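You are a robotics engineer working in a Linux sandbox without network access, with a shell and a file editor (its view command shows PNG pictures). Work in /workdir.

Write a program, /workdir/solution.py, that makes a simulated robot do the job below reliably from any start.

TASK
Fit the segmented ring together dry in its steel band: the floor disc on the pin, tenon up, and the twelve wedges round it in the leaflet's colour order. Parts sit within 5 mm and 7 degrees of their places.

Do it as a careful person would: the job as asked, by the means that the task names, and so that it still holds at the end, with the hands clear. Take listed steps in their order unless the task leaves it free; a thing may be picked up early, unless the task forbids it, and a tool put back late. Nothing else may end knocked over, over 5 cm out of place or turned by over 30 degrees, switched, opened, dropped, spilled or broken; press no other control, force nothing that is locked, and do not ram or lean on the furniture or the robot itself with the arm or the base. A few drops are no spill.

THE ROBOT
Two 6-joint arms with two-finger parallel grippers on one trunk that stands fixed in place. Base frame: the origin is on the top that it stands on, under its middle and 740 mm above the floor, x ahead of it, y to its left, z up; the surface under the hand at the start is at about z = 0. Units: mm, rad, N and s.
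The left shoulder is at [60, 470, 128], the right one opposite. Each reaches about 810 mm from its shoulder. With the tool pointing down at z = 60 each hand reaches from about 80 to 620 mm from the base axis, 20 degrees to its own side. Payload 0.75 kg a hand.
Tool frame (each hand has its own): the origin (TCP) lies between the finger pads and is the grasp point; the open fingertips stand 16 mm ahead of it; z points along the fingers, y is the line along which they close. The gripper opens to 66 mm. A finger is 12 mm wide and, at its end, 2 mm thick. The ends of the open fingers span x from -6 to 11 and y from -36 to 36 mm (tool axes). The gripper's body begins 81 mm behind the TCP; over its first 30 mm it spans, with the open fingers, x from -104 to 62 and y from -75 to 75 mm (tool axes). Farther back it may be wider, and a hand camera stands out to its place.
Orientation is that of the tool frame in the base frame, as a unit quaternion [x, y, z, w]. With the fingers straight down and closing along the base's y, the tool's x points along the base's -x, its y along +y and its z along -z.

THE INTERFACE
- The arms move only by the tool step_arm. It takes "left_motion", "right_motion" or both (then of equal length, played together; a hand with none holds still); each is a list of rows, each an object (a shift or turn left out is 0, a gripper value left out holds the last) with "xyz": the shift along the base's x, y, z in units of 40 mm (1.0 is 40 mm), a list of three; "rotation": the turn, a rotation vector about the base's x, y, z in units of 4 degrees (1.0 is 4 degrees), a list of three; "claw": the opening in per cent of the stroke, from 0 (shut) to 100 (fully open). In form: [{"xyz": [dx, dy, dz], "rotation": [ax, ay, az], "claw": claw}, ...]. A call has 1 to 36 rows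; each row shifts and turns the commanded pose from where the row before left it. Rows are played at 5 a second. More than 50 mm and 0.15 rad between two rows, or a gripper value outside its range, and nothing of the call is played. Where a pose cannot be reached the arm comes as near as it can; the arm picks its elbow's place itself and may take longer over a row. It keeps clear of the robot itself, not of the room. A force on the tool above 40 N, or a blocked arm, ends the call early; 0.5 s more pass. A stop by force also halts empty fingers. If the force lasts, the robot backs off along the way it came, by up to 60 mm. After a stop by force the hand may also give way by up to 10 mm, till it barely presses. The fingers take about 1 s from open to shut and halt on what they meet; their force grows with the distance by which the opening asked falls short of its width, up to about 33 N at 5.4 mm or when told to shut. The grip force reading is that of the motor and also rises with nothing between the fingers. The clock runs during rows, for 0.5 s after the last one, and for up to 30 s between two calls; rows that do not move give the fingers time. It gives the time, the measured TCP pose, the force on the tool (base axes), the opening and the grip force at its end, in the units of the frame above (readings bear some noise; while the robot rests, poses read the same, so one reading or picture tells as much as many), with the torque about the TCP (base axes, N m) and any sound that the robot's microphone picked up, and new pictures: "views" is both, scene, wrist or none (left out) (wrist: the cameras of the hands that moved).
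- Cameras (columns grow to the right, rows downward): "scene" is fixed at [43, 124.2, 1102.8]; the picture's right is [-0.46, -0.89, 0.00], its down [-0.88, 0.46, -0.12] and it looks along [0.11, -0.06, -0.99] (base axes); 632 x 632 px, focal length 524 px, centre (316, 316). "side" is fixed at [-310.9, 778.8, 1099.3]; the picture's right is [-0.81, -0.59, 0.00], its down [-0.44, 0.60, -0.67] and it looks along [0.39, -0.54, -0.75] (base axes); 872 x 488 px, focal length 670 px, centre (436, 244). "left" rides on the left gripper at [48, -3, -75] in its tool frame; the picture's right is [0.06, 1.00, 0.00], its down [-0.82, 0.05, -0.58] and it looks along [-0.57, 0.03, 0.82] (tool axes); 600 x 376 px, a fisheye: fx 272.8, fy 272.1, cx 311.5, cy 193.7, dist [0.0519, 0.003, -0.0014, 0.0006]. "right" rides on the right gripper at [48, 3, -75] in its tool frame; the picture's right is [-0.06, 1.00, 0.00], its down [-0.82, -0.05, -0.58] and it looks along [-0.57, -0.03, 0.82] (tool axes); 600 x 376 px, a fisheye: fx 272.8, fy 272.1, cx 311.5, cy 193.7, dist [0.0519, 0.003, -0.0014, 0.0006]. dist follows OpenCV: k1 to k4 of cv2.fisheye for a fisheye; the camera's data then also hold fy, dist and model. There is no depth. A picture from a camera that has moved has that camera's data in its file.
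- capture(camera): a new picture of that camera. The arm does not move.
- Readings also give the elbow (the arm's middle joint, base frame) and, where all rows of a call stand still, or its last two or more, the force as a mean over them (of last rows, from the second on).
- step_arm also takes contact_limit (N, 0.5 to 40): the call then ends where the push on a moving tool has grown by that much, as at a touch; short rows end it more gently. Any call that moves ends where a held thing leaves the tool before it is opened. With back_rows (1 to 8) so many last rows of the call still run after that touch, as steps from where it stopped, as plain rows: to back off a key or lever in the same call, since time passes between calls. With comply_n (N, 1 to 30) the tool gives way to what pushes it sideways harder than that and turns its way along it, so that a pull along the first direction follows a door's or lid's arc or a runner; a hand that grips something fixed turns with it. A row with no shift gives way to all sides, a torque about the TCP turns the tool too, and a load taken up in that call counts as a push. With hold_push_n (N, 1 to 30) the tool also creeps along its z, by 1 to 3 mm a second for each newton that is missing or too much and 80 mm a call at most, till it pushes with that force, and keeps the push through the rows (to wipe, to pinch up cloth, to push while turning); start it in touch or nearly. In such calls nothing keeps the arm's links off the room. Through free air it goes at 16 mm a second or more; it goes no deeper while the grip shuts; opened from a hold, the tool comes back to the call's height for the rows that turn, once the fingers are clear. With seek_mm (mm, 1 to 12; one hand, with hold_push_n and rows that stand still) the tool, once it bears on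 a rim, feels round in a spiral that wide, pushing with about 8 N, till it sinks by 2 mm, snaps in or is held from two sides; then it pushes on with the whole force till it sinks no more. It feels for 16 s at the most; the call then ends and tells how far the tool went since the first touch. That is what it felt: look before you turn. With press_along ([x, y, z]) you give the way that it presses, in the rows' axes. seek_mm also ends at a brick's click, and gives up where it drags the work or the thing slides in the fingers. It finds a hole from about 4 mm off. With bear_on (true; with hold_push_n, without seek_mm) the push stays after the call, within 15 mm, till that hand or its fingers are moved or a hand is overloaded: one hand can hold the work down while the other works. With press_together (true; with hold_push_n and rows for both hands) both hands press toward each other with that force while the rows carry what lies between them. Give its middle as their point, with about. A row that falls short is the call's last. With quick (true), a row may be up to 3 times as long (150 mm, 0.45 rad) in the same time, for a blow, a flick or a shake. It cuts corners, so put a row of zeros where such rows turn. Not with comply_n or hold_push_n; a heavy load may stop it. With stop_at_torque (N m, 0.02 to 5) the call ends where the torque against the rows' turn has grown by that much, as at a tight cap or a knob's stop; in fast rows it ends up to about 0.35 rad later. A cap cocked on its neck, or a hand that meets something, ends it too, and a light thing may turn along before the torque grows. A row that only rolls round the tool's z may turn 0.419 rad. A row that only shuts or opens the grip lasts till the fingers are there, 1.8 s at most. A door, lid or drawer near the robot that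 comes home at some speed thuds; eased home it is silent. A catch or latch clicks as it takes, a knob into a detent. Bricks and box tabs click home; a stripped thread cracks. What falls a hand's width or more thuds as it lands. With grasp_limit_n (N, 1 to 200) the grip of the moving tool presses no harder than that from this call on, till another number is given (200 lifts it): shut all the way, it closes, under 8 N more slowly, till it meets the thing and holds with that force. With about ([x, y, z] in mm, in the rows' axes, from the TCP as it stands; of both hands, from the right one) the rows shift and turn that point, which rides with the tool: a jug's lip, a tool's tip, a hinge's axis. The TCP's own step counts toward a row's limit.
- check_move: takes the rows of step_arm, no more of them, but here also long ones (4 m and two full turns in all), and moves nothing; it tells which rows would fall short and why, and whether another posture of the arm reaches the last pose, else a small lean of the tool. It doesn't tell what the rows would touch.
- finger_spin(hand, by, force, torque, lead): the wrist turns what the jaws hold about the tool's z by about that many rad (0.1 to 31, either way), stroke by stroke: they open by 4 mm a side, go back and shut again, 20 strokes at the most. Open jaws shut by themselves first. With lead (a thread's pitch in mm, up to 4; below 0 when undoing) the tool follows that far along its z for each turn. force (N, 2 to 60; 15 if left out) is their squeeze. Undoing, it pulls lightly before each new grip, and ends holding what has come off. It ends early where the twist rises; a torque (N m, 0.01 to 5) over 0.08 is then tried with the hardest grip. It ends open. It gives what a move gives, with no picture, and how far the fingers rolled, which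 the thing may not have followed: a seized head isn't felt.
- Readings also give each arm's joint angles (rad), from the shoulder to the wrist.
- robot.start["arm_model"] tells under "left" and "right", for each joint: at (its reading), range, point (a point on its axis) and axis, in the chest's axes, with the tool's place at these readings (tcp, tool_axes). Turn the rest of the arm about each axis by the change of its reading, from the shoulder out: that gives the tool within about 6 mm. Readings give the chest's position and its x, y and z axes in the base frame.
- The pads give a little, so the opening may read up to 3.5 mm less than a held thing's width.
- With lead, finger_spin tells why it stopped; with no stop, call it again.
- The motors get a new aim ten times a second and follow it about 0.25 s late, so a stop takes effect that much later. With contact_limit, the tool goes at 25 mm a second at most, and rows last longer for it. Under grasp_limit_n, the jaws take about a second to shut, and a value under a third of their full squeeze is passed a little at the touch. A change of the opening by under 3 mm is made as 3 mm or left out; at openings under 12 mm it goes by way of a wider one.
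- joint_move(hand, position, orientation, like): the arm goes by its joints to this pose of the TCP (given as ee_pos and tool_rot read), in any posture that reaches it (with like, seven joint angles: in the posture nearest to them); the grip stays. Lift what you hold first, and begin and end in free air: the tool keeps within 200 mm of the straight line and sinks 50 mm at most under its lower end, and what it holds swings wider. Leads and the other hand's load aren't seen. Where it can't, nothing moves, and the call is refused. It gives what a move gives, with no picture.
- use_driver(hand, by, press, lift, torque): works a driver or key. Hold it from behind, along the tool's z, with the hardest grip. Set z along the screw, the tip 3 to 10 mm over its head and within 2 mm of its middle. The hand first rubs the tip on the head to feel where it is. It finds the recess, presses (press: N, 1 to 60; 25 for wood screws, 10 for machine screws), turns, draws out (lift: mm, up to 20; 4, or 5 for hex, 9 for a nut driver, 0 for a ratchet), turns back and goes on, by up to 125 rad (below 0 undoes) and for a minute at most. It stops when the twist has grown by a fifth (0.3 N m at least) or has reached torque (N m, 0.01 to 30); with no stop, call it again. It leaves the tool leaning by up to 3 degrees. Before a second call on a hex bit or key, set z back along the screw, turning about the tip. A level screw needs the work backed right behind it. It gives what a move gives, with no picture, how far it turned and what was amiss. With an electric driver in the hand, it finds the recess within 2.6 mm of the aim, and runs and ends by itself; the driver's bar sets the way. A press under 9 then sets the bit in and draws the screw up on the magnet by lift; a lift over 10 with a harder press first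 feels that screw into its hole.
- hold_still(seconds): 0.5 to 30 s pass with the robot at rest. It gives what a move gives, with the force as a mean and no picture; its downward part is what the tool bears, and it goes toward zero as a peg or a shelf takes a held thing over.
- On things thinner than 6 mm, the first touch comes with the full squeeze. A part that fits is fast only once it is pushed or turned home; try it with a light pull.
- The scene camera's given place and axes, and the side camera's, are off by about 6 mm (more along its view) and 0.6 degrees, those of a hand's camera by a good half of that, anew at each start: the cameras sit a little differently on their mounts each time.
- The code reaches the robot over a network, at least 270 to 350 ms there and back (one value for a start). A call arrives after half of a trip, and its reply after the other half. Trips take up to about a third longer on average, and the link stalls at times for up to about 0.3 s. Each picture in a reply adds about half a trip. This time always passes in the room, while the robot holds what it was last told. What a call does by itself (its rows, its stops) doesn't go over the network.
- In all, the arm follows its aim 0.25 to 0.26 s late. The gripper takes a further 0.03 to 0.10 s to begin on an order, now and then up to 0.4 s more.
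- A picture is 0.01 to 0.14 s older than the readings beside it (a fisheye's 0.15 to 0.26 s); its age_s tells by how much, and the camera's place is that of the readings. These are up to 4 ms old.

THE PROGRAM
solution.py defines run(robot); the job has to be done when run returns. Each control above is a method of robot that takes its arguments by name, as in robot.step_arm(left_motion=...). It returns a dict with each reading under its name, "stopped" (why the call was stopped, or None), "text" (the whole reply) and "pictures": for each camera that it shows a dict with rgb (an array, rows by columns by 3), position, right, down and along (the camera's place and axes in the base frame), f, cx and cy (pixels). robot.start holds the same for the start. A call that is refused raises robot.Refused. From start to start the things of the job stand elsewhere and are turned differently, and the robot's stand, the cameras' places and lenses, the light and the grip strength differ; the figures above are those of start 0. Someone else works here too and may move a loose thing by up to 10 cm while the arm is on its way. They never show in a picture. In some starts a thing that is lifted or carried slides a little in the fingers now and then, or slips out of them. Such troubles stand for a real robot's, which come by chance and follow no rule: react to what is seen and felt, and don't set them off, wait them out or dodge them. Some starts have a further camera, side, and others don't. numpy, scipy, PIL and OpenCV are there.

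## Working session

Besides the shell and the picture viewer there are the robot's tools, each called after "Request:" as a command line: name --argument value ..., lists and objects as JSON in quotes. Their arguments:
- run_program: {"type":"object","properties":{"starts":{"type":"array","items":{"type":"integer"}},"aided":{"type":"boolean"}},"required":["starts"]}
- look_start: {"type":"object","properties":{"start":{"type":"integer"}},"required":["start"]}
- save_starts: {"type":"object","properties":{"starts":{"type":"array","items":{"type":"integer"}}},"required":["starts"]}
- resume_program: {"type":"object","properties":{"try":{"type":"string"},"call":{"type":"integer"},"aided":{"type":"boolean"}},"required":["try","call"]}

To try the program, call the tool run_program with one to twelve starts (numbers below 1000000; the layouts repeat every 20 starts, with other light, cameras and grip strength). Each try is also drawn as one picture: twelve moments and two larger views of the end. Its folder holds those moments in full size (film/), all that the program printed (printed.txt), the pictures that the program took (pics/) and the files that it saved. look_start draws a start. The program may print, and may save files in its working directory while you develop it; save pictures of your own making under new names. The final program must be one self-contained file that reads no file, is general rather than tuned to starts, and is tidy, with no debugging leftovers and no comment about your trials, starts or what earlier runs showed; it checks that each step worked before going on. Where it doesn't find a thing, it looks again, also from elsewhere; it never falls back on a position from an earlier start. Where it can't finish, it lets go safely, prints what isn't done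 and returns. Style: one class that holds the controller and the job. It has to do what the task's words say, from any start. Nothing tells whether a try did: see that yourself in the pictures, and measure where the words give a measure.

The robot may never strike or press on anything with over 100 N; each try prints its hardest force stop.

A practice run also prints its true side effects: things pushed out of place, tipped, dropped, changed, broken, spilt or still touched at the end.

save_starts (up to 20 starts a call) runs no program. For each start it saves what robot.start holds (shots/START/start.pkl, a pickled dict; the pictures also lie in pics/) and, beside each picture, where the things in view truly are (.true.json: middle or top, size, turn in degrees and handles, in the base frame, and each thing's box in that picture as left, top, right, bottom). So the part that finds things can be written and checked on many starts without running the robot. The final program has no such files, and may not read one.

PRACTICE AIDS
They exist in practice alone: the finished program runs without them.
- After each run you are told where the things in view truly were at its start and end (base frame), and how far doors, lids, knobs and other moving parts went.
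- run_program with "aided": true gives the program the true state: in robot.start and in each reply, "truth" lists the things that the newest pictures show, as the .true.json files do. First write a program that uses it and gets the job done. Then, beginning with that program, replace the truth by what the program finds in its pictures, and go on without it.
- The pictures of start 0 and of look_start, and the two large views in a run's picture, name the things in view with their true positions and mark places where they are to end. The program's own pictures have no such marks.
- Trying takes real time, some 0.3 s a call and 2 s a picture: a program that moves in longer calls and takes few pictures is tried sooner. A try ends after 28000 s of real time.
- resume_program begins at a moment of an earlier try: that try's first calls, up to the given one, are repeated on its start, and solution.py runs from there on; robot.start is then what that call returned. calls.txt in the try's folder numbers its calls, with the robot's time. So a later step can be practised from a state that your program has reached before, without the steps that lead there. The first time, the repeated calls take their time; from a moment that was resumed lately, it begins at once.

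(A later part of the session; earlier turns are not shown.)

```bash
cd /workdir && cat src/c_job.py | head -560
```

```text
# ---------------------------------------------------------------- the job

def slot_pose(slot):
    """Where a part belongs, in the jig's frame; the slot is "disc" or a wedge's number."""
    if slot == "disc":
        return level_pose(0, 0, FLOOR + HEIGHT / 2)
    return round_jig(slot * PITCH, RING_RADIUS, FLOOR + HEIGHT / 2)


def kind_for(slot):
    return "disc" if slot == "disc" else ORDER[slot]


def top_up(placed, before):
    """A part's pose with its upper face as its top, or on its side the face that was so before."""
    both = placed, placed @ OVERTURNED
    if lean_of(placed) > 60 * DEG:
        return min(both, key=lambda each: gap_between(each, before)[1])
    return max(both, key=lambda each: each[2, 2])


def freedoms(kind, picking):
    """The turns of a part that the hand may assume, each with its cost.

    The disc is round. A wedge in a tight spot may be taken askew; it rights itself in the pads.
    """
    if kind == "disc":
        return [(level_pose(0, 0, 0, yaw), 0) for yaw in np.arange(12) * PITCH]
    leans = (0, 8, -8) if picking else (0,)
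    return [(pose(axes=turn(Y * lean * DEG)), abs(lean) / 16) for lean in leans]


def grip_width(kind):
    return 2 * TENON_RADIUS if kind == "disc" else WIDTH


def part_spread(kind, placed, across, height, lean, yaw):
    """The covariance of a part's pose; the disc's turn does not show and is held fast."""
    if kind == "disc":
        return spread(across, across, height, lean, lean, 0.01)
    return carried(spread(across, across, height, lean, lean, yaw), pose(axes=placed[:3, :3].T))


SLOTS = ["disc", *range(len(ORDER))]
# The score from which a patch of colour is surely a part, and the steps allowed without progress.
SURE, PATIENCE = 0.57, 30


class RingFitter:
    """Drives both arms and fits the ring together. A step that fails raises RuntimeError."""

    def __init__(self, robot):
        self.robot, self.reply = robot, robot.start
        self.arms = [self.new_arm(hand) for hand in ("left", "right")]
        self.jig = self.backdrop = None
        self.loose = []
        self.ring = {}
        self.setbacks = Counter()

    def new_arm(self, hand):
        """An arm's state. Its 18 errors are those of its base, its joints and its camera."""
        arm = Record(hand=hand, chain=read_chain(self.reply, hand), side=np.zeros(6),
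                     errors=np.zeros(18), lag=LAG, lag_doubt=LAG_DOUBT,
                     calibrated=False, view=None, jig=None, held=None, grip=None, width=None)
        deviations = np.r_[20, 20, 5, np.full(3, 0.7 * DEG), np.full(6, 2 * DEG),
                           4, 4, 6, np.full(3, 0.4 * DEG)]
        arm.doubt = np.diag(deviations ** 2)
        arm.aim = self.read_pose(arm)
        arm.mount = inv(arm.aim) @ camera_pose(self.reply["pictures"][hand])
        arm.angles = inverse(arm.chain, arm.aim)[0]
        return arm

    # ------------------------------------------------------------ where an arm is and can go

    def read_pose(self, arm):
        return pose(self.reply[f"{arm.hand}_ee_pos"],
                    Rotation.from_quat(self.reply[f"{arm.hand}_tool_rot"]).as_matrix())

    def opening(self, arm):
        return self.reply[f"{arm.hand}_opening"]

    @staticmethod
    def tool(arm, errors=None):
        errors = arm.errors if errors is None else errors
        return twist(errors[:6]) @ forward(arm.chain, arm.angles + errors[6:12])

    def camera(self, arm, errors):
        return self.tool(arm, errors) @ arm.mount @ twist(errors[12:])

    @staticmethod
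    def joints_for(arm, tool):
        """The joint readings at which the tool truly has that pose, and the reach left over."""
        angles, spare = inverse(arm.chain, inv(twist(arm.errors[:6])) @ tool)
        angles = angles - arm.errors[6:12]
        bend = angle_about(arm.chain.axes[2], *np.diff(arm.chain.points[[1, 2, 4]], axis=0))
        read_spare = 606 * (1 - np.cos((bend + angles[2] - arm.chain.at[2]) / 2))
        return angles, min(spare, read_spare)

    def gaps_to_backdrop(self, points):
        """How far each point is from the leaflet and the wall."""
        if self.backdrop is None:
            return np.full(len(points), np.inf)
        x, y, z = points.T[..., None]
        ahead = (self.backdrop.front - x) * np.cos(LEAFLET_LEAN) + z * np.sin(LEAFLET_LEAN)
        gaps = np.hypot(np.maximum(ahead, 0), self.backdrop.across - y)
        return np.minimum(gaps, self.backdrop.wall - x).min(1)

    def room(self, tool):
        """The least gap from the gripper's body to the parts on the table or the backdrop."""
        balls = apply(tool, BODY[:, :3])
        above = np.where(BODY[:, 2] < -80, balls[:, 2] - HEIGHT, np.inf)
        return (np.minimum(above, self.gaps_to_backdrop(balls)) - BODY[:, 3]).min()

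    def strain(self, arm, tool):
        """How near a pose is to the limits of reach, joints and room: 1 at a limit."""
        angles, spare = self.joints_for(arm, tool)
        if spare < 1:
            return np.inf
        chain, shoulder, as_read = arm.chain, arm.chain.points[1, :2], forward(arm.chain, angles)
        slack = np.minimum(angles - chain.limits[:, 0], chain.limits[:, 1] - angles).min()
        room = min(self.room(tool), gap_to_post(tool, arm.errors[:2], POLE),
                   gap_to_post(as_read, (0, 0), POLE), gap_to_post(as_read, shoulder, PEDESTAL))
        from_shoulder = norm(apply(as_read, chain.wrist)[:2] - shoulder)
        margin = min(spare / 7, slack / 0.05, room / 8, (from_shoulder - 90) / 20)
        return 1 / margin if margin > 0 else np.inf

    # ------------------------------------------------------------ moving

    def path(self, arm, start, goal, stride):
        """Poses along a straight line, eased at both ends; the turn keeps to the joints' range."""
        first, last = (self.joints_for(arm, tool)[0] + arm.errors[6:12] for tool in (start, goal))
        distance = norm(goal[:3, 3] - start[:3, 3])
        swept = max(gap_between(start, goal)[1], abs((last - first) @ [-1, 0, 0, 0, 0, 1]))
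        count = int(max(distance / stride, swept / 0.125)) + 2
        steps = np.minimum(np.minimum(np.arange(count), np.arange(count)[::-1]) + 1, 2)
        base = twist(arm.errors[:6])[:3, :3]
        poses = [pose(start[:3, 3] + share * (goal[:3, 3] - start[:3, 3]),
                      base @ forward(arm.chain, first + share * (last - first))[:3, :3])
                 for share in np.cumsum(steps)[:-1] / steps.sum()]
        return poses + [goal]

    def play(self, arm, poses, opening=None, look=False, touching=False):
        """Lead the tool through these poses, aiming past each by what the joints lag."""
        start, rows, angles, aim, side = self.tool(arm), [], arm.angles, arm.aim, arm.side
        for tool in poses:
            wanted = self.joints_for(arm, tool)[0]
            moves = np.abs(wanted - angles) > 5e-4
            side = np.where(moves, np.sign(wanted - angles), side)
            angles = np.where(moves, wanted, angles)
            last_aim, aim = aim, aim_for(arm.chain, wanted, side, arm.lag)
            rows += rows_between(last_aim, aim)
        rows += [{} for _ in range(2 if look or not rows else 0)]
        if opening is not None:
            rows[0]["claw"] = 100 * opening / FULL_OPENING
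            rows += [{} for _ in range(5 - len(rows))]
        trouble = self.send(arm, rows, look, check=gap_between(arm.aim, aim)[0] > 60)
        if trouble:
            arm.side = np.zeros(6)
            lag = arm.lag * (np.arange(16) < (6 if "now the measured" in trouble else 16))
            arm.aim = aim_for(arm.chain, arm.angles, arm.side, lag)
            arm.lag_doubt = arm.lag_doubt + np.pad(spread(3, 3, 6, 0.8, 0.8, 0.4), (0, 10))
            raise RuntimeError(f"the {arm.hand} arm stopped: {trouble}")
        free = poses and not touching
        held_up = free and gap_between(self.tool(arm), poses[-1])[0] > 30
        if free and not held_up:
            self.learn_lag(arm, aim, side)
        arm.aim, arm.side = aim, side
        if held_up:
            self.play(arm, [*poses[::-1], start], touching=True)
            raise RuntimeError(f"something is in the way of the {arm.hand} arm")
        if look:
            arm.view = make_view(self.reply["pictures"][arm.hand])
            arm.view.pose = self.camera(arm, arm.errors)

    def send(self, arm, rows, look, check):
        """Have the robot play the rows. Gives the reason if it did not play them all."""
        motion, trouble = f"{arm.hand}_motion", None
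        if check:
            verdict = self.robot.check_move(**{motion: rows[:36]})["text"]
            if "every row is in reach" not in verdict:
                raise RuntimeError(f"the {arm.hand} arm cannot go there: {verdict}")
        while rows and not trouble:
            now, rows = rows[:36], rows[36:]
            self.reply = self.robot.step_arm(**{motion: now},
                                             views="wrist" if look and not rows else "none")
            trouble = self.reply["stopped"] or ("out of reach" in self.reply["text"] and "no reach")
        for each in self.arms:
            each.angles = inverse(each.chain, self.read_pose(each))[0]
        return trouble

    @staticmethod
    def learn_lag(arm, aim, side):
        """A Kalman step on the arm's lag, from where it has come to rest at this command."""
        def miss(lag):
            return untwist(inv(aim) @ aim_for(arm.chain, arm.angles, side, lag))

        distance, angle = gap_between(arm.aim, aim)
        drift = np.pad(np.eye(6), (6, 4)) * 1e-6 * (0.3 + distance / 300 + angle / 2)
        doubt = arm.lag_doubt + drift
        slopes = jacobian(miss, arm.lag, np.full(16, 1e-5))
        gain = doubt @ slopes.T @ inv(slopes @ doubt @ slopes.T + spread(1, 1, 1.5, 0.2, 0.2, 0.2))
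        arm.lag, arm.lag_doubt = arm.lag - gain @ miss(arm.lag), doubt - gain @ slopes @ doubt

    def glide(self, arm, goal, stride=15, **options):
        self.play(arm, self.path(arm, self.tool(arm), goal, stride), **options)

    @staticmethod
    def tip(arm, tool):
        """Points on the fingertips, or the held part's corners."""
        if arm.held is None:
            return apply(tool, finger_points(FULL_OPENING))
        return apply(tool @ arm.grip, hull(arm.held.kind))

    def underside(self, arm, tool):
        return self.tip(arm, tool)[:, 2].min()

    def travel_height(self):
        tops = [apply(part.pose, hull(part.kind))[:, 2].max() for part in self.loose
                if all(part is not arm.held for arm in self.arms)]
        return max([FLOOR + HEIGHT, *tops]) + HEADROOM

    def lifted(self, arm, tool):
        return raised(tool, max(0, self.travel_height() - self.underside(arm, tool)))

    def routes(self, arm, start, goal):
        """The straight way to a goal, then ways by a stop in the open."""
        yield self.path(arm, start, goal, 38)
        first, last = (self.joints_for(arm, tool)[0] for tool in (start, goal))
        middle, own = (start[:3, 3] + goal[:3, 3]) / 2, np.sign(arm.chain.points[1, 1])
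        lanes = middle[1], start[1, 3], goal[1, 3], *(own * np.array([60, 180, 300, 420]))
        stops = [np.array([x, y, middle[2] + up])
                 for x, y, up in product((170, 250, 330, 410), lanes, (0, 70))]
        stops.sort(key=lambda stop: norm(stop - start[:3, 3]) + norm(stop - goal[:3, 3]))
        for stop, share in product(stops, (0.5, 0.1, 0.9)):
            via = pose(stop, forward(arm.chain, first + share * (last - first))[:3, :3])
            if self.strain(arm, via) < 1:
                yield self.path(arm, start, via, 38) + self.path(arm, via, goal, 38)

    def travel(self, arm, goal, **options):
        """Rise to the height of travel and go to the goal by a way that is clear."""
        if self.underside(arm, self.tool(arm)) < self.travel_height() - 6:
            self.glide(arm, self.lifted(arm, self.tool(arm)))

        def strains(tool):
            gap = self.gaps_to_backdrop(self.tip(arm, tool)).min()
            return np.array([self.strain(arm, tool), BERTH / max(gap, 1)])

        start = self.tool(arm)
        limits = 1.1 * np.max([(1, 1), strains(start), strains(goal)], 0)
        for poses in self.routes(arm, start, goal):
            if all((strains(tool) <= limits).all() for tool in poses):
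                return self.play(arm, poses, **options)
        raise RuntimeError(f"no clear way for the {arm.hand} arm")

    def park(self, arm):
        """Take an arm aside, out of the other arm's way and of the fixed cameras' sight."""
        place = arm.chain.points[1] + [230, 0, 90]
        tool = self.tool(arm)
        if norm(tool[:3, 3] - place) > 60:
            yaw = np.clip(wrap(yaw_of(tool @ DOWN)), -2, 2)
            self.travel(arm, level_pose(*place, yaw) @ DOWN)

    def call_on(self, arm):
        for other in self.arms:
            if other is not arm:
                self.park(other)

    # ------------------------------------------------------------ seeing

    def arm_balls(self):
        """Balls (x, y, z, radius) that enclose the two arms."""
        balls = []
        for arm in self.arms:
            tool, shoulder = self.read_pose(arm), arm.chain.points[1]
            joints = [shoulder, self.reply[f"{arm.hand}_elbow"], apply(tool, arm.chain.wrist)]
            for first, second in zip(joints, joints[1:]):
                balls += [np.r_[point, 70] for point in np.linspace(first, second, 8)]
            balls += list(np.c_[apply(tool, BODY[:, :3]), BODY[:, 3] + 15])
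        return balls

    def fixed_view(self, camera):
        """A picture of a fixed camera, its pose corrected by the jig if that is known."""
        view = make_view(self.robot.capture(camera=camera)["pictures"][camera], self.arm_balls())
        if self.jig is not None:
            foot = fit_plate(view, self.jig[:2, 3], self.placed_solids(self.jig))
            view.pose = pose(self.jig[:3, 3] - foot) @ view.pose
        return view

    def views_of_table(self):
        """Pictures of the table: from the fixed cameras first, then from the hands."""
        for arm in self.arms:
            self.park(arm)
        for camera in ("scene", "side"):
            if camera in self.robot.start["pictures"]:
                yield self.fixed_view(camera)
        for arm in self.arms:
            own = np.sign(arm.chain.points[1, 1])
            for x, y in ((400, 380), (330, 170), (170, 50), (130, 250)):
                goal = level_pose(x, own * y, 210, -own * 0.6) @ DOWN
                if self.strain(arm, goal) < 1:
                    self.call_on(arm)
                    self.travel(arm, goal, look=True, opening=FULL_OPENING)
                    yield arm.view

    def views_round(self, arm, middle, whole=False):
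        """Pictures of a place by a hand's camera from all round: centred, or of the `whole` jig."""
        self.call_on(arm)
        toward = (arm.chain.points[1] - middle) * [1, 1, 0]
        for yaw, tilt, height in ((0, 0, 150), (1.2, 10, 100), (2.4, -10, 120), (0.6, -20, 90),
                                  (-1.2, 15, 110), (-2.4, 0, 90), (-0.5, 0, 100)):
            aside = pose(axes=turn(Y * tilt * DEG)) @ pose(-25 * X) if whole else np.eye(4)
            for distance in range(0, 200, 20):
                place = middle + distance * unit(toward) + Z * height
                goal = level_pose(*place, np.arctan2(-toward[1], -toward[0]) + yaw) @ DOWN @ aside
                if self.strain(arm, goal) < 0.4:
                    self.travel(arm, goal, opening=FULL_OPENING, look=True)
                    yield arm.view
                    break

    def find_jig(self):
        for view in self.views_of_table():
            middle = find_plate(view)
            if middle is None:
                continue
            *middle, height = fit_plate(view, middle)
            view.pose = raised(view.pose, -height)
            self.backdrop = find_backdrop(view, middle)
            yaw = find_turn(view, level_pose(*middle, 0), 60)
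            if self.backdrop is not None and yaw is not None:
                self.jig = level_pose(*middle, 0, yaw)
                return
        raise RuntimeError("the jig and the leaflet are not in sight")

    def in_work_area(self, middle):
        front = np.interp(middle[1], self.backdrop.across, self.backdrop.front)
        return -40 < middle[0] < front - 10 and abs(middle[1]) < 580

    def among_neighbours(self, middle):
        """Whether a place is so far aside that wood there may belong to other work."""
        return abs(middle[1] - self.jig[1, 3]) > NEIGHBOURS

    def placed_parts(self):
        return [(part.kind, self.jig @ part.pose) for part in self.ring.values()]

    def spot_parts(self, view):
        """The loose parts in a picture, by their colour and outline."""
        for colour in WOODS:
            for middle, area in colour_blobs(view, colour, HEIGHT / 2, self.placed_parts()):
                kind = "disc" if colour == "walnut" and area > 6000 else colour
                if area > 22000 or not self.in_work_area(middle):
                    continue
                ground = self.grounds(middle)[0]
                match = match_shape(view, kind, middle, resting(kind, RESTS[0], ground), 15)
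                least = 0.68 if self.among_neighbours(middle) else 0.4
                if match.score > least and match.seen > 0.5 and (match.bare > 0.3 or ground > 0):
                    yield Record(kind=kind, pose=match.pose, score=match.score, seen=False)

    def survey(self, kind):
        """Add to the list of loose parts, from ever more places till one of this kind is in it."""
        for view in self.views_of_table():
            for part in sorted(self.spot_parts(view), key=lambda part: -part.score):
                place = part.pose[:2, 3]
                if all(norm(place - known.pose[:2, 3]) > 35 for known in self.loose):
                    self.loose.append(part)
            self.debug("survey", [(p.kind[0], *p.pose[:2, 3].round(), round(p.score, 2)) for p in self.loose])  #D
            if any(part.kind == kind and part.score > SURE for part in self.loose):
                return

    def grounds(self, middle):
        """The heights at which a part can rest about there, the likeliest first."""
        radius = norm(middle[:2] - self.jig[:2, 3])
        if radius > PLATE_RADIUS + 5:
            return [0.0, HEIGHT]
        return [FLOOR, FLOOR + DISC_THICKNESS, FLOOR + HEIGHT] + [0.0] * bool(radius > RING_RADIUS)

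    def apparent_doubt(self, arm, guess, camera):
        """How a thing at `guess` seems to shift with the arm's errors, and its covariance."""
        now = camera(arm.errors)
        slopes = jacobian(lambda errors: untwist(inv(guess) @ now @ inv(camera(errors)) @ guess),
                          arm.errors, np.full(18, 1e-4))
        return slopes, slopes @ arm.doubt @ slopes.T

    def fit_known(self, arm, guess, edges_for, reaches, camera, noise, learn=True, **options):
        """Fit the edges of a thing whose pose is known, and learn the arm's errors from it."""
        view = Record(**{**vars(arm.view), "pose": camera(arm.errors)})
        slopes, prior = self.apparent_doubt(arm, guess, camera)
        prior += carried(noise, inv(guess) @ view.pose)
        fit = fit_edges(view, guess, edges_for, prior, reaches, **options)
        fit.good = fit.count > 25 and fit.share > (0.5 if learn else 0.4)
        if fit.good and learn:
            gain = arm.doubt @ slopes.T @ inv(prior)
            arm.errors = arm.errors + gain @ fit.change
            arm.doubt = arm.doubt - gain @ (prior - fit.covariance) @ gain.T
            arm.view.pose = self.camera(arm, arm.errors)
            fit.pose = arm.view.pose @ inv(view.pose) @ fit.pose
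        return fit

    def placed_solids(self, jig, without=None):
        return [piece for slot, part in self.ring.items() if slot != without
                for piece in solids(part.kind, jig @ part.pose)]

    def ring_edges(self, eye):
        """The edges of the jig and of the parts in it, but for those that a push may shift."""
        edges = jig_edges()
        for part in self.ring.values():
            for edge in part_edges(part.kind, apply(inv(part.pose), eye), top_only=True):
                if part.kind == "disc" or abs(edge.tangents[0, 1]) > 0.9:
                    edges.append(moved_edge(edge, part.pose))
        return edges

    def held_solids(self, arm):
        return [] if arm.held is None else solids(arm.held.kind, self.tool(arm) @ arm.grip)

    def sight_jig(self, arm, others=(), learn=False, reaches=(8, 4, 2.5), start=None):
        """Measure the jig's pose as the hand's camera sees it."""
        others = [*others, *self.held_solids(arm), *self.placed_solids(self.jig)]
        for tried in (reaches, (25, 14, 8, 4, 2.5)):
            fit = self.fit_known(arm, self.jig, self.ring_edges, tried,
                                 lambda errors: self.camera(arm, errors),
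                                 spread(0.7, 0.7, 0.7, 0.25, 0.25, 0.25), learn,
                                 others=others, start=start)
            self.debug(" jig", fit.count, round(fit.share, 2), fit.change * [1, 1, 1, 57, 57, 57])  #D
            if fit.good:
                arm.jig = fit.pose
                return
        raise RuntimeError("the jig does not show in the hand's picture")

    def sight_seated(self, arm, slot, guess):
        """Fit a part that is taken to be seated at about this pose in the jig's frame."""
        guess = arm.jig @ guess
        doubt = part_spread(kind_for(slot), guess, 2, 0.3, 0.2, 2)
        others = self.placed_solids(arm.jig, slot) + self.held_solids(arm)
        fit = fit_edges(arm.view, guess, lambda eye: part_edges(kind_for(slot), eye, top_only=True),
                        doubt, (8, 4, 2), others)
        fit.pose, fit.good = inv(arm.jig) @ fit.pose, fit.count > 20 and fit.share > 0.5
        return fit

    def review_ring(self, arm):
        """Measure anew the parts of the ring that are in sight. Gives their slots."""
        found = []
        for slot, part in self.ring.items():
            fit = self.sight_seated(arm, slot, part.pose)
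            self.debug("  review", slot, fit.count, round(fit.share, 2), untwist(inv(slot_pose(slot)) @ fit.pose) * [1, 1, 1, 57, 57, 57])  #D
            if fit.good:
                part.pose = fit.pose
                found.append(slot)
        return found

    def refine(self, arm, kind, guess, doubt, reaches):
        up = guess[2, :3]
        return fit_edges(arm.view, guess, lambda eye: part_edges(kind, eye, up), doubt, reaches,
                         self.placed_solids(arm.jig))

    def fit_lying(self, arm, kind, guess, doubt, reaches):
        """The fit of a loose part. Its merit is low if it is unclear, or sunk in something."""
        fit = self.refine(arm, kind, guess, part_spread(kind, guess, *doubt), reaches)
        corners = apply(fit.pose, 0.8 * hull(kind))
        sunk = clearance(np.vstack([corners, corners.mean(0)]), self.fixed_solids()).min() < -1
        fit.merit = fit.share * min(1, fit.count / 40) * (not sunk)
        return fit

    def locate(self, arm, kind, middle, any_way):
        """The fit of a part about there, lying flat or else in any way; None if there is none."""
        grounds = self.grounds(middle)
        match = match_shape(arm.view, kind, middle, resting(kind, RESTS[0], grounds[0]), 15)
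        best = self.fit_lying(arm, kind, match.pose, (5, 3, 1, 8), (10, 6, 3, 2))
        self.debug(" locate", kind, round(match.score, 2), best.count, round(best.merit, 2), best.pose[:3, 3])  #D
        if best.merit < 0.75 and any_way:
            matches = sorted((match_shape(arm.view, kind, middle, posture, 25)
                              for posture in postures(kind, grounds)), key=lambda m: -m.score)
            for match in matches[:24]:
                fit = self.fit_lying(arm, kind, match.pose, (6, 8, 10, 10), (14, 9, 6, 4, 3, 2))
                fit.merit -= 0.1
                best = max(best, fit, key=lambda each: each.merit)
            self.debug(" askew", round(matches[0].score, 2), best.count, round(best.merit, 2), best.pose[:3, 3], round(lean_of(best.pose) / DEG))  #D
        return best if best.merit > (0.68 if any_way else 0.75) else None

    def patches_near(self, arm, part):
        """The middles of the patches in the hand's picture that may be this part, nearest first."""
        place, disc = part.pose[:2, 3], part.kind == "disc"
        known = [(other.kind, other.pose) for other in self.loose if other is not part]
        blobs = colour_blobs(arm.view, "walnut" if disc else part.kind, part.pose[2, 3],
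                             known + self.placed_parts())
        return sorted((middle for middle, area in blobs if (area > 4000) == disc
                       and norm(middle - place) < 160 and self.in_work_area(middle)),
                      key=lambda middle: norm(middle - place))

    def look_for(self, arm, part):
        """Find a loose part again in the hand's picture, as it lay or else nearby."""
        fit = self.fit_lying(arm, part.kind, part.pose, (5, 3, 1, 8), (10, 6, 3, 2))
        self.debug(" again", part.kind, fit.count, round(fit.merit, 2), fit.pose[:3, 3])  #D
        if fit.merit < 0.85:
            fits = (self.locate(arm, part.kind, middle, not self.among_neighbours(middle))
                    for middle in [*self.patches_near(arm, part)[:3], part.pose[:2, 3]])
            fit = next(filter(None, fits), None)
        if fit is not None:
            part.pose, part.seen, part.score = top_up(fit.pose, part.pose), True, 1.0
        return fit is not None

    def look_beside(self, arm, part):
        """Measure the parts that lie so near this one that the fingers may meet them."""
        for other in self.loose:
            if not other.seen and norm((other.pose - part.pose)[:2, 3]) < 70:
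                fit = self.locate(arm, other.kind, other.pose[:2, 3], any_way=False)
                if fit is not None and norm((fit.pose - part.pose)[:3, 3]) > 15:
                    other.pose, other.seen = top_up(fit.pose, other.pose), True

    def holds(self, arm):
        return arm.held is not None and self.opening(arm) > HEIGHT / 2

    def sight_held(self, arm):
        """Measure how the held part sits in the fingers; it may have slid."""
        kind, tool = arm.held.kind, self.tool(arm)
        if not self.holds(arm):
            raise RuntimeError(f"the {kind} part is not in the fingers")
        fits = []
        for scale, reaches in ((1, (6, 3, 2)), (4, (30, 18, 10, 5, 2.5))):
            slide = spread(2 * scale, 0.5, 2 * scale, 0.7, 2 * scale, 0.7)
            doubt = carried(slide, pose(axes=arm.grip[:3, :3].T))
            fits.append(self.refine(arm, kind, tool @ arm.grip, doubt, reaches))
            self.debug(" held", fits[-1].count, round(fits[-1].share, 2), fits[-1].change * [1, 1, 1, 57, 57, 57])  #D
            if fits[-1].share > 0.7:
                break
        fit = fits[-1] if fits[-1].share > max(0.7, fits[0].share + 0.2) else fits[0]
        if fit.count < 12 or fit.share < 0.45:
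            raise RuntimeError(f"cannot make out the {kind} part in the fingers")
        arm.grip = inv(tool) @ fit.pose

    # ------------------------------------------------------------ calibrating

    def calibrate(self, arm):
        """Learn an arm's errors from pictures of its fingers and of the jig."""
        self.call_on(arm)
        fingers = [self.learn_from_fingers(arm, FULL_OPENING, (30, 20, 12, 8, 5, 3)),
                   self.learn_from_fingers(arm, 25, (12, 6, 3))]
        known = 0
        for _ in self.views_round(arm, self.jig[:3, 3], whole=True):
            known += self.learn_from_jig(arm, first=not known)
        self.debug("errors", known, arm.errors[:3], arm.errors[3:12] / DEG, arm.errors[12:15])  #D
        if known < 3 or not any(fingers):
            raise RuntimeError(f"the {arm.hand} hand cannot make out the jig or its fingers")
        arm.calibrated = True

    def learn_from_fingers(self, arm, opening, reaches):
        self.play(arm, [], opening=opening, look=True)
        fit = self.fit_known(arm, np.eye(4), lambda eye: finger_edges(self.opening(arm)), reaches,
                             lambda errors: arm.mount @ twist(errors[12:]),
                             spread(0.2, 0.2, 0.2, 0.05, 0.05, 0.05))
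        self.debug("fingers", fit.count, round(fit.share, 2), arm.errors[12:15])  #D
        return fit.good

    def learn_from_jig(self, arm, first):
        """Find the jig's rims and then its screws, and learn from both. False if that fails."""
        middle = find_plate(arm.view) if first else None
        if middle is not None:
            arm.errors[:2] += self.jig[:2, 3] - middle
            arm.view.pose = self.camera(arm, arm.errors)
        with suppress(RuntimeError):
            self.sight_jig(arm, reaches=(40, 25, 12, 6, 3, 2.5))
```

```bash
cd /workdir && sed -n 560,1047p src/c_job.py
```

```text
            self.sight_jig(arm, reaches=(40, 25, 12, 6, 3, 2.5))
            yaw = find_turn(arm.view, arm.jig, 15)
            self.debug("turn", yaw and yaw / DEG)  #D
            if yaw is not None or not first:
                self.sight_jig(arm, learn=True, start=arm.jig @ level_pose(0, 0, 0, yaw or 0))
                return True
        return False

    # ------------------------------------------------------------ choosing a grasp

    def fixed_solids(self):
        return [(Z[None], np.zeros(1)), *solids("jig", self.jig), *self.placed_solids(self.jig)]

    def obstacles(self, part):
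        """The table and the solids on it, other than this part."""
        return self.fixed_solids() + [piece for other in self.loose if other is not part
                                      for piece in solids(other.kind, other.pose)]

    def opening_for(self, part, tool, width):
        """The widest useful opening with which the fingers clear everything else, or None."""
        pieces = self.obstacles(part)
        for spare in (16, 11, 7):
            opening = min(width + spare, FULL_OPENING)
            if clearance(apply(tool, finger_points(opening)), pieces).min() > spare / 5:
                return opening
        return None

    def hover_over(self, tool):
        """The pose, back along the fingers, from which the camera sees what lies at `tool`."""
        rise = self.travel_height() + 4 - apply(tool, finger_points(FULL_OPENING))[:, 2].min()
        return tool @ pose(Z * max(rise, 35) / tool[2, 2])

    def grasp_strain(self, arm, tool, picking, limit):
        """The worst strain at a grasp and above it; infinite if that passes the limit."""
        poses = [raised(tool, max(25, FLOOR + 2 * HEIGHT + HEADROOM - tool[2, 3])), tool]
        worst = 0
        for each in poses + [self.hover_over(tool)] * picking:
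            worst = max(worst, self.strain(arm, each))
            if worst > limit:
                return np.inf
        return worst

    def grasp_cost(self, arm, kind, placed, grasp, picking, limit=0.85):
        """The cost of holding a part at `placed` with this grasp, and the tool's pose for it."""
        best = np.inf, None
        for freedom, extra in freedoms(kind, picking):
            if extra < best[0]:
                tool = placed @ freedom @ grasp
                cost = extra + self.grasp_strain(arm, tool, picking, limit)
                if cost < best[0]:
                    best = cost, tool
        return best

    def options(self, kind, placed, name, picking):
        """For each (arm, flip, tilt) that can hold a part there: the cost and the tool's pose."""
        result = {}
        for index, flip, tilt in product(range(2), (1,) if kind == "disc" else (1, -1), TILTS):
            cost, tool = self.grasp_cost(self.arms[index], kind, placed, grasp_pose(flip, tilt),
                                         picking)
            if tool is not None:
                key = index, flip, tilt
                result[key] = cost + abs(tilt) + self.setbacks[name, key], tool
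        return result

    def pick_options(self, part):
        if lean_of(part.pose) > 30 * DEG:
            return {}
        options = self.options(part.kind, part.pose, id(part), True)
        return {key: (cost, tool) for key, (cost, tool) in options.items()
                if not part.seen or self.opening_for(part, tool, grip_width(part.kind))}

    def choose(self, slot):
        """The plan for the next slot: which part, by which arm and grasp, to which pose."""
        kind, goal = kind_for(slot), self.jig @ slot_pose(slot)
        for part in self.loose:
            if part.kind != kind and norm((part.pose - goal)[:2, 3]) < 38:
                return self.plan_righting(part)
        parts = sorted((part for part in self.loose if part.kind == kind),
                       key=lambda part: -part.score)
        parts = ([part for part in parts if part.pose[2, 3] > HEIGHT / 2 + 5]
                 or [part for part in parts if part.score > SURE] or parts)
        slots = [each for each in SLOTS if each not in self.ring and kind_for(each) == kind]
        picks = [self.pick_options(part) for part in parts]
        places = [self.options(kind, self.jig @ slot_pose(each), each, False) for each in slots]
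        usable = [index for index in range(len(parts)) if picks[index]][:len(slots)]
        if not usable:
            return next(filter(None, map(self.plan_righting, parts)), None)

        def direct(pick, place):
            return min(((pick[key][0] + place[key][0], key) for key in pick if key in place),
                       default=(8.0, None))

        costs = np.array([[direct(picks[index], place)[0] for index in usable] for place in places])
        costs[0] -= 100
        index = usable[linear_sum_assignment(costs)[1][0]]
        part, key = parts[index], direct(picks[index], places[0])[1]
        if key is None:
            return self.plan_relay(part, picks[index], places[0])
        return Record(part=part, key=key, arm=self.arms[key[0]], grasp=grasp_pose(*key[1:]),
                      width=grip_width(kind), pick=picks[index][key][1],
                      place=places[0][key][1], slot=slot)

    def plan_righting(self, part):
        """A plan to take a wedge by any two opposite faces and lay it down flat in the open."""
        plans = []
        faces = enumerate((WIDTH, LENGTH, HEIGHT) if part.kind != "disc" else ())
        for (axis, width), index, flip, tilt in product(faces, range(2), (1, -1), TILTS):
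            arm, key, closing = self.arms[index], (index, flip, tilt, axis), part.pose[:3, axis]
            if abs(closing[2]) > 0.65:
                continue
            up = unit(Z - closing * closing[2])
            pick = (pose(part.pose[:3, 3], np.column_stack([closing, np.cross(up, closing), up]))
                    @ grasp_pose(flip, tilt))
            cost = self.grasp_strain(arm, pick, True, 0.85) + self.setbacks[id(part), key]
            if cost < np.inf and self.opening_for(part, pick, width):
                grip = inv(pick) @ part.pose
                laid = laying_pose(grip) @ grip
                cost += 3 * max(lean_of(laid), 0.4) + (laid[2, 2] < 0) + abs(tilt) + abs(closing[2])
                plans.append(Record(part=part, key=key, arm=arm, grasp=inv(grip), width=width,
                                    pick=pick, place=None, slot=None, cost=cost))
        return min(plans, key=lambda plan: plan.cost, default=None)

    def free_spots(self, part):
        """Bare places on the table for a part, those that both arms reach best first."""
        need = 14 + (DISC_RADIUS if part.kind == "disc" else LENGTH * 0.6)
        points = np.array(list(product(range(60, 480, 20), range(-400, 401, 20), [10.0])))
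        front = np.interp(points[:, 1], self.backdrop.across, self.backdrop.front)
        stretch = [norm(points[:, :2] - arm.chain.points[1, :2], axis=1) for arm in self.arms]
        gaps = np.min([clearance(points, self.obstacles(part)[1:]), front - 30 - points[:, 0],
                       norm(points[:, :2], axis=1) - 85, np.min(stretch, 0) - 190,
                       NEIGHBOURS - np.abs(points[:, 1] - self.jig[1, 3])], 0)
        order = np.argsort(np.max(stretch, 0).clip(540) - np.minimum(gaps, need + 25))
        return points[order][gaps[order] > need]

    def plan_relay(self, part, picks, places):
        """A plan to set a part down where a grasp that suits its slot can take it up."""
        firsts, seconds = (sorted(options, key=lambda key: options[key][0])[:6]
                           for options in (picks, places))
        yaws = [0] if part.kind == "disc" else np.arange(12) * PITCH
        plans = []
        for spot in self.free_spots(part)[:90:3]:
            for yaw in yaws:
                placed = level_pose(spot[0], spot[1], HEIGHT / 2, yaw)
                onward = min((places[key][0] + self.grasp_cost(
                    self.arms[key[0]], part.kind, placed, grasp_pose(*key[1:]), True, 0.6)[0]
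                    for key in seconds), default=np.inf)
                for key in firsts if onward < np.inf else ():
                    arm, grasp = self.arms[key[0]], grasp_pose(*key[1:])
                    cost, tool = self.grasp_cost(arm, part.kind, placed, grasp, False)
                    if tool is not None:
                        plans.append(Record(part=part, key=key, arm=arm, grasp=grasp, slot=None,
                                            width=grip_width(part.kind), pick=picks[key][1],
                                            place=tool,
                                            cost=cost + picks[key][0] + onward))
            if len(plans) > 20:
                break
        return min(plans, key=lambda plan: plan.cost, default=None)

    # ------------------------------------------------------------ picking and placing

    def grasp(self, plan):
        """Close the fingers on the part. False if it lies otherwise than planned for."""
        arm, part = plan.arm, plan.part
        self.call_on(arm)
        relative = inv(part.pose) @ plan.pick
        self.travel(arm, self.hover_over(plan.pick), look=True,
                    opening=min(plan.width + 18, FULL_OPENING))
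        if not self.look_for(arm, part):
            self.search(arm, part)
            return False
        self.look_beside(arm, part)
        tool = min((part.pose @ same @ relative for same in (np.eye(4), OVERTURNED)),
                   key=lambda tool: gap_between(tool, plan.pick)[1])
        relative = inv(part.pose) @ tool
        distance, angle = gap_between(tool, plan.pick)
        opening = self.opening_for(part, tool, plan.width)
        cost = self.grasp_strain(arm, tool, True, 1)
        self.debug("seen", part.kind, part.pose[:3, 3], round(distance, 1), round(angle / DEG), opening, cost)  #D
        if distance > 30 or angle > 30 * DEG or opening is None or cost > 1:
            return False
        across = (opening - plan.width) / 2 - 1.5
        for back, slack in ((24, [4, across / 2, 5]), (0, [2.5, across, 1.8])):
            for _ in range(5):
                self.glide(arm, tool @ pose(-Z * back), opening=opening, look=True)
                doubt = part_spread(part.kind, part.pose, 2, 2, 1.5, 2)
                fit = self.refine(arm, part.kind, part.pose, doubt, (10, 5, 2.5))
                if fit.count < 20 or fit.share < 0.55:
                    self.debug(" gone", fit.count, fit.share)  #D
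                    self.glide(arm, self.hover_over(tool))
                    return False
                part.pose = fit.pose
                tool = part.pose @ relative
                miss = np.abs(inv(tool @ pose(-Z * back)) @ self.tool(arm))[:3, 3]
                self.debug(" near", back, fit.count, round(fit.share, 2), untwist(inv(tool @ pose(-Z * back)) @ self.tool(arm)) * [1, 1, 1, 57, 57, 57])  #D
                if (miss < slack).all() or (miss[2] > 8 and not back):
                    break
            if (miss > 2 * np.array(slack)).any():
                raise RuntimeError(f"the fingers do not get round the {part.kind} part")
        arm.grip = inv(self.tool(arm)) @ tool @ inv(plan.grasp)
        arm.grip[1, 3] = 0
        self.play(arm, [], opening=0)
        arm.held, arm.width = part, plan.width
        return True

    def lift(self, arm):
        tool = self.tool(arm)
        self.glide(arm, self.lifted(arm, tool), stride=10, look=True)
        self.debug("gripped", self.opening(arm))  #D
        self.sight_held(arm)

    def let_go(self, arm):
        """Open the fingers, draw them up and look at the part that they leave."""
        part, tool = arm.held, self.tool(arm)
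        part.pose = tool @ arm.grip
        self.play(arm, [], opening=min(arm.width + 13, FULL_OPENING))
        arm.held = None
        clear = raised(tool, 20)
        self.play(arm, self.path(arm, tool, clear, 7) + [self.lifted(arm, clear)], look=True)
        return part

    def set_down(self, arm, tool):
        """Put the held part on the table, under that pose of the tool."""
        self.travel(arm, self.lifted(arm, tool), look=True)
        if self.holds(arm):
            with suppress(RuntimeError):
                self.sight_held(arm)
        tool = raised(tool, -self.underside(arm, tool))
        self.glide(arm, raised(tool, 12))
        self.glide(arm, raised(tool, -1), stride=4, touching=True)
        part = self.let_go(arm)
        if not self.look_for(arm, part):
            self.search(arm, part)

    def angles_for(self, slot):
        """Where round the ring a wedge comes down, and where it is then set.

        The wedges are set a little closer than their pitch, which leaves room for the last.
        """
        nominal = slot * PITCH
        before, after = (
            wrap(yaw_of(self.ring[each % len(ORDER)].pose) - each * PITCH)
            if each % len(ORDER) in self.ring else None for each in (slot - 1, slot + 1))
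        if before is not None and after is not None:
            return (nominal + (before + after) / 2,) * 2
        entry = home = (1.8 - 0.25 * slot) / RING_RADIUS
        if before is not None:
            entry = max(home, before + 2 / RING_RADIUS)
        if after is not None:
            entry = min(home, after - 2 / RING_RADIUS)
        return nominal + entry, nominal + home

    def miss_of(self, arm, goal):
        """How far the held part is seen to be from a pose in the jig's frame, in its axes."""
        self.sight_held(arm)
        self.sight_jig(arm)
        miss = untwist(inv(arm.jig @ goal) @ self.tool(arm) @ arm.grip)
        self.debug("miss", goal[2, 3].round(), miss * [1, 1, 1, 57, 57, 57], self.reply[f"{arm.hand}_contact_force"])  #D
        return miss

    def steer(self, arm, way, slack):
        """Lead the held part along poses in the jig's frame. False if it lands on something."""
        for _ in range(4):
            tools = [self.tool(arm)] + [arm.jig @ each @ inv(arm.grip) for each in way]
            self.play(arm, [tool for first, second in zip(tools, tools[1:])
                            for tool in self.path(arm, first, second, 6)], look=True)
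            way = way[-1:]
            miss = self.miss_of(arm, way[0])
            if miss[2] > 7 or (np.abs(miss) < [*slack, 4, 0.03, 0.03, 0.03]).all():
                break
        return miss[2] < 7

    def lower(self, arm, goal, sway):
        """Lower the held part to its seat, swaying it so that it slips off any rim it meets."""
        start = (inv(arm.jig @ goal) @ self.tool(arm) @ arm.grip)[2, 3]
        heights, phases = np.linspace(start, 0, 17)[1:], np.arange(1, 17) * np.pi / 4
        steps = [*np.c_[sway[0] * np.sin(phases), sway[1] * np.cos(phases), heights], -Z, -2 * Z]
        self.play(arm, [arm.jig @ goal @ pose(step) @ inv(arm.grip) for step in steps],
                  look=True, touching=True)
        return self.miss_of(arm, goal)[2] < (2.5 if arm.held.kind == "disc" else 4)

    def slide(self, arm, home):
        """Slide the held wedge along the band, with any that are in its way, and set it down."""
        push = np.array([0, 0, 1.5])
        for _ in range(5):
            miss = (inv(arm.jig @ home) @ self.tool(arm) @ arm.grip)[1, 3]
            if abs(miss) < 1.3:
                break
            self.glide(arm, arm.jig @ home @ pose(push) @ inv(arm.grip), stride=2, look=True,
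                       touching=True)
            push[1] -= 0.7 * self.miss_of(arm, home)[1]

    def seat_part(self, arm, slot, seat, attempt):
        """One attempt to bring the held part down into its slot. Gives the seat if it is in."""
        if slot == "disc":
            stages = [([raised(seat, 24)], (3, 3)), ([raised(seat, 12)], (1.8, 1.8))]
        else:
            self.review_ring(arm)
            entry, seat = (round_jig(angle, RING_RADIUS, seat[2, 3])
                           for angle in self.angles_for(slot))
            out = 8 if len(self.ring) > 1 else 0
            stages = [([entry @ pose((out, 0, HEIGHT + 7))], (3, 1.8)),
                      ([entry @ pose((out, 0, 15)), seat @ pose((0.5, 0, 13))], (2, 2))]
        sway = np.array([1, slot == "disc"]) * (1 + 0.4 * attempt)
        if all(self.steer(arm, *stage) for stage in stages) and self.lower(arm, seat, sway):
            return seat
        return None

    def insert(self, plan):
        """Carry the held part to its slot, seat it there and let go of it."""
        arm, slot = plan.arm, plan.slot
        planned = inv(self.jig) @ plan.place @ inv(plan.grasp)
        for attempt in range(4):
            self.travel(arm, self.lifted(arm, self.jig @ planned @ inv(arm.grip)), look=True)
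            self.sight_held(arm)
            self.sight_jig(arm, learn=True)
            seat = self.seat_part(arm, slot, planned, attempt)
            if seat is not None:
                break
        else:
            raise RuntimeError(f"the {arm.held.kind} part does not go home")
        if slot != "disc":
            self.slide(arm, seat)
        self.check_seat(arm, self.let_go(arm), slot, seat)

    def check_seat(self, arm, part, slot, seat):
        """Measure a part that was just set in the ring, and count it as placed if it is."""
        elsewhere = self.views_round(arm, (self.jig @ seat)[:3, 3])
        for look in range(4):
            if look:
                next(elsewhere, None)
            self.sight_jig(arm, solids(part.kind, part.pose))
            fit = self.sight_seated(arm, slot, seat)
            self.debug("SEAT", slot, fit.count, round(fit.share, 2), untwist(inv(slot_pose(slot)) @ fit.pose) * [1, 1, 1, 57, 57, 57])  #D
            if fit.good and norm((fit.pose - seat)[:3, 3]) < 5:
                break
        else:
            raise RuntimeError(f"the {part.kind} part does not sit in its place")
        part.pose = fit.pose if slot != "disc" else pose(fit.pose[:3, 3])
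        self.ring[slot] = part
        self.loose = [other for other in self.loose if other is not part]
        self.review_ring(arm)

    # ------------------------------------------------------------ the whole job

    def fill(self, slot):
        """One move toward filling a slot: a part goes there, or to where it can be regrasped."""
        plan = self.choose(slot)
        if plan is None:
            self.loose, self.setbacks = [], Counter()
            self.survey(kind_for(slot))
            plan = self.choose(slot)
        if plan is None:
            raise RuntimeError(f"no {kind_for(slot)} part can be taken up")
        self.debug("PLAN", slot, plan.slot, plan.arm.hand, plan.key[1], round(plan.key[2] / DEG), plan.key[3:], plan.pick[:3, 3], plan.place is not None and plan.place[:3, 3])  #D
        self.setbacks[id(plan.part), plan.key] += 0.2
        if self.grasp(plan):
            self.lift(plan.arm)
            if plan.place is None:
                self.set_down(plan.arm, self.spot_for_held(plan.arm))
            elif plan.slot is None:
                self.set_down(plan.arm, plan.place)
            else:
                self.setbacks[slot, plan.key] += 0.2
                self.insert(plan)

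    def inspect(self):
        """Measure the whole ring. A wedge that is not seated counts as loose again."""
        unseen = set(self.ring) - {"disc"}
        for arm in sorted(self.arms, key=lambda arm: norm(arm.chain.points[1] - self.jig[:3, 3])):
            for _ in self.views_round(arm, self.jig[:3, 3], whole=True):
                self.sight_jig(arm)
                unseen -= set(self.review_ring(arm))
                if not unseen:
                    return
        for slot in unseen:
            self.loosen(slot)

    def loosen(self, slot):
        part = self.ring.pop(slot)
        part.pose, part.seen = self.jig @ part.pose, False
        self.loose.append(part)

    def misfit(self, slot):
        """How far a placed part is from its place, as a share of what is allowed."""
        distance, angle = gap_between(slot_pose(slot), self.ring[slot].pose)
        return max(distance / 5, angle / (7 * DEG))

    def adjust(self, slot):
        """Take hold of a seated wedge again and slide it to its place."""
        self.loosen(slot)
        plan = self.choose(slot)
        if plan is not None and plan.slot == slot and self.grasp(plan):
            arm = plan.arm
            self.play(arm, [], look=True)
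            self.miss_of(arm, slot_pose(slot))
            self.slide(arm, slot_pose(slot))
            self.check_seat(arm, self.let_go(arm), slot, slot_pose(slot))

    def finish(self):
        """Check the full ring and correct its worst wedge if need be. True if all is well."""
        self.inspect()
        if len(self.ring) < len(SLOTS):
            return False
        worst = max(SLOTS[1:], key=self.misfit)
        self.debug("INSPECT", np.array([untwist(inv(slot_pose(s)) @ self.ring[s].pose)[1] for s in SLOTS]), worst, self.misfit(worst))  #D
        if self.misfit(worst) < 0.65:
            return True
        self.adjust(worst)
        return False

    def advance(self, afresh):
        """Take the next step of the job, `afresh` with a new survey. True if none is left."""
        self.empty_hands()
        if afresh:
            self.loose = []
        uncalibrated = [arm for arm in self.arms if not arm.calibrated]
        empty = [slot for slot in SLOTS if slot not in self.ring]
        if self.jig is None:
            self.find_jig()
        elif uncalibrated:
            self.calibrate(uncalibrated[-1])
        elif empty:
            self.fill(empty[0])
        else:
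            return self.finish()
        return False

    def spot_for_held(self, arm):
        """The tool's pose for setting the held part down on a bare place near it."""
        here, lean = self.tool(arm), laying_pose(arm.grip)
        offset = inv(pose((lean @ arm.grip)[:3, 3])) @ lean
        spots = sorted(self.free_spots(arm.held), key=lambda spot: norm(spot[:2] - here[:2, 3]))
        for spot, yaw in product(spots[::3], (0, 0.6, -0.6, 1.2, -1.2, 2, -2, 3)):
            tool = level_pose(*spot[:2], 0, yaw_of(here @ DOWN) + yaw) @ offset
            tool = raised(tool, -self.underside(arm, tool))
            if self.grasp_strain(arm, tool, True, 0.5) < np.inf:
                return tool
        raise RuntimeError("there is no place to set the part down")

    def search(self, arm, part):
        """Look from all round for a part that is not where it should be, or else forget it."""
        views = self.views_round(arm, part.pose[:3, 3] * [1, 1, 0] + 25 * Z)
        if not any(self.look_for(arm, part) for _ in islice(views, 5)):
            self.loose = [other for other in self.loose if other is not part]

    def empty_hands(self):
        """After a failed step: set down what is held, and look for what is lost or in the way."""
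        for arm in self.arms:
            part = arm.held
            if part is None:
                continue
            if self.holds(arm):
                self.set_down(arm, self.spot_for_held(arm))
            else:
                part.pose, part.seen, arm.held = self.tool(arm) @ arm.grip, False, None
                part.pose[2, 3] = self.grounds(part.pose[:2, 3])[0] + HEIGHT / 2
                self.glide(arm, raised(self.tool(arm), 30))
                for other in self.loose:
                    other.seen = False
                self.search(arm, part)
            self.survey(part.kind)

    def attempt(self, step, *arguments):
        """Take a step and give its result, or None if it fails."""
        try:
            return step(*arguments)
        except (RuntimeError, ValueError, self.robot.Refused) as trouble:
            print(f"Setback: {trouble}")
            self.debug("TROUBLE", trouble)  #D
            return None

    def run(self):
        """Work till the ring is done, or till many steps in a row have not added to it."""
        done, most, idle = False, 0, 0
        while not done and idle < PATIENCE:
            done = self.attempt(self.advance, idle % 8 == 7)
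            idle = 0 if len(self.ring) > most else idle + 1
            most = max(most, len(self.ring))
        self.attempt(self.empty_hands)
        for arm in self.arms:
            self.attempt(self.park, arm)
        missing = [kind_for(slot) for slot in SLOTS if slot not in self.ring]
        if done:
            print("The ring is fitted.")
        elif missing:
            print("Not done. Parts that are not in the ring:", ", ".join(missing))
        else:
            print("Not done. All parts are in the ring, but it has not passed its check.")
```

```bash
cd /workdir && sed -n 283,305p runs/023_start61/debug.txt | cut -c1-200; cat ins.py; ls runs/023_start61 runs/023_start61/pics | head -30
```

```text
232   review 3 30 0.88 [-1.4  1.2  0.  -0.  -0.   0.6]
232   review 4 53 0.98 [-0.4  1.2  0.2 -0.  -0.   0.6]
232 PLAN 5 5 left -1 32 () [266.1 202.5  26. ] [ 280.  -135.7   43.8]
237  again walnut 12 0.05 [269.7 195.9  12. ]
237  locate walnut 0.82 47 0.0 [261.9 197.3   7.7]
237  askew 0.82 50 0.58 [261.3 196.   26.5] 79
237  locate walnut 0.81 49 0.0 [261.9 197.3   7.7]
237  askew 0.82 44 0.48 [260.7 196.7  24.9] 78
239  again walnut 60 0.79 [266.7 195.2  11.8]
239  locate walnut 0.83 61 0.8 [266.7 195.2  11.9]
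239 PLAN 5 5 left -1 32 () [262.6 202.   25.9] [ 280.  -135.7   43.8]
241  again walnut 54 0.0 [264.4 194.    7.6]
241  locate walnut 0.82 69 0.0 [262.6 196.8   6. ]
241  askew 0.83 56 0.52 [260.4 197.2  26. ] 82
241  locate walnut 0.82 67 0.0 [262.6 196.8   6. ]
241  askew 0.82 47 0.52 [260.6 197.1  25.9] 82
243  again walnut 64 0.84 [266.9 195.2  11.8]
243  locate walnut 0.83 64 0.84 [266.9 195.3  11.9]
243 PLAN 5 5 left -1 32 () [262.8 202.   25.9] [ 280.  -135.7   43.8]
245  again walnut 53 0.0 [264.5 193.9   7.5]
245  locate walnut 0.82 72 0.0 [262.9 196.7   7.1]
245  askew 0.82 55 0.51 [260.3 197.7  26. ] 82
245  locate walnut 0.82 69 0.0 [262.7 196.8   5.9]
import pickle,glob,os,sys,cv2,numpy as np
def load(run):
    run=glob.glob(f'runs/{run}*')[0] if not os.path.isdir(run) else run
    st,log=pickle.load(open(f'{run}/log.pkl','rb'))[:2]
    files={}
    for f in sorted(glob.glob(f'{run}/pics/*.png'),key=lambda f:int(os.path.basename(f).split('_')[0])):
        n,c=os.path.basename(f)[:-4].split('_')
        if int(n): files.setdefault(c,[]).append(f)
    for name,kw,r in log:
        for c,p in r.get('pictures',{}).items(): p['file']=files[c].pop(0)
    return st,log
def pic(log,n):
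    while not log[n-1][2].get('pictures'): n-=1
    p=dict(list(log[n-1][2]['pictures'].values())[0]); p['rgb']=cv2.imread(p['file'])[:,:,::-1]; return p
def sheet(ims,cols=3,name='tmp/a.png'):
    h=max(i.shape[0] for i in ims); w=max(i.shape[1] for i in ims)
    ims=[cv2.copyMakeBorder(i,0,h-i.shape[0],0,w-i.shape[1],cv2.BORDER_CONSTANT) for i in ims]
    while len(ims)%cols: ims.append(ims[0]*0)
    cv2.imwrite(name,np.vstack([np.hstack(ims[i:i+cols]) for i in range(0,len(ims),cols)]))
if __name__=='__main__':
    st,log=load(sys.argv[1]); ims=[]
    for n in sys.argv[2:]:
        im=pic(log,int(n))['rgb'][:,:,::-1].copy(); cv2.putText(im,n,(5,20),0,.6,(0,255,255),2); ims.append(im)
    sheet(ims,min(3,len(ims)))
runs/023_start61:
calls.txt
debug.txt
film
film.png
log.pkl
pics
printed.txt
solution.py

runs/023_start61/pics:
000_left.json
000_left.png
000_right.json
000_right.png
000_scene.json
000_scene.png
000_side.json
000_side.png
006_scene.json
006_scene.png
007_right.json
007_right.png
008_right.json
008_right.png
011_right.json
011_right.png
012_right.json
012_right.png
014_right.json
```

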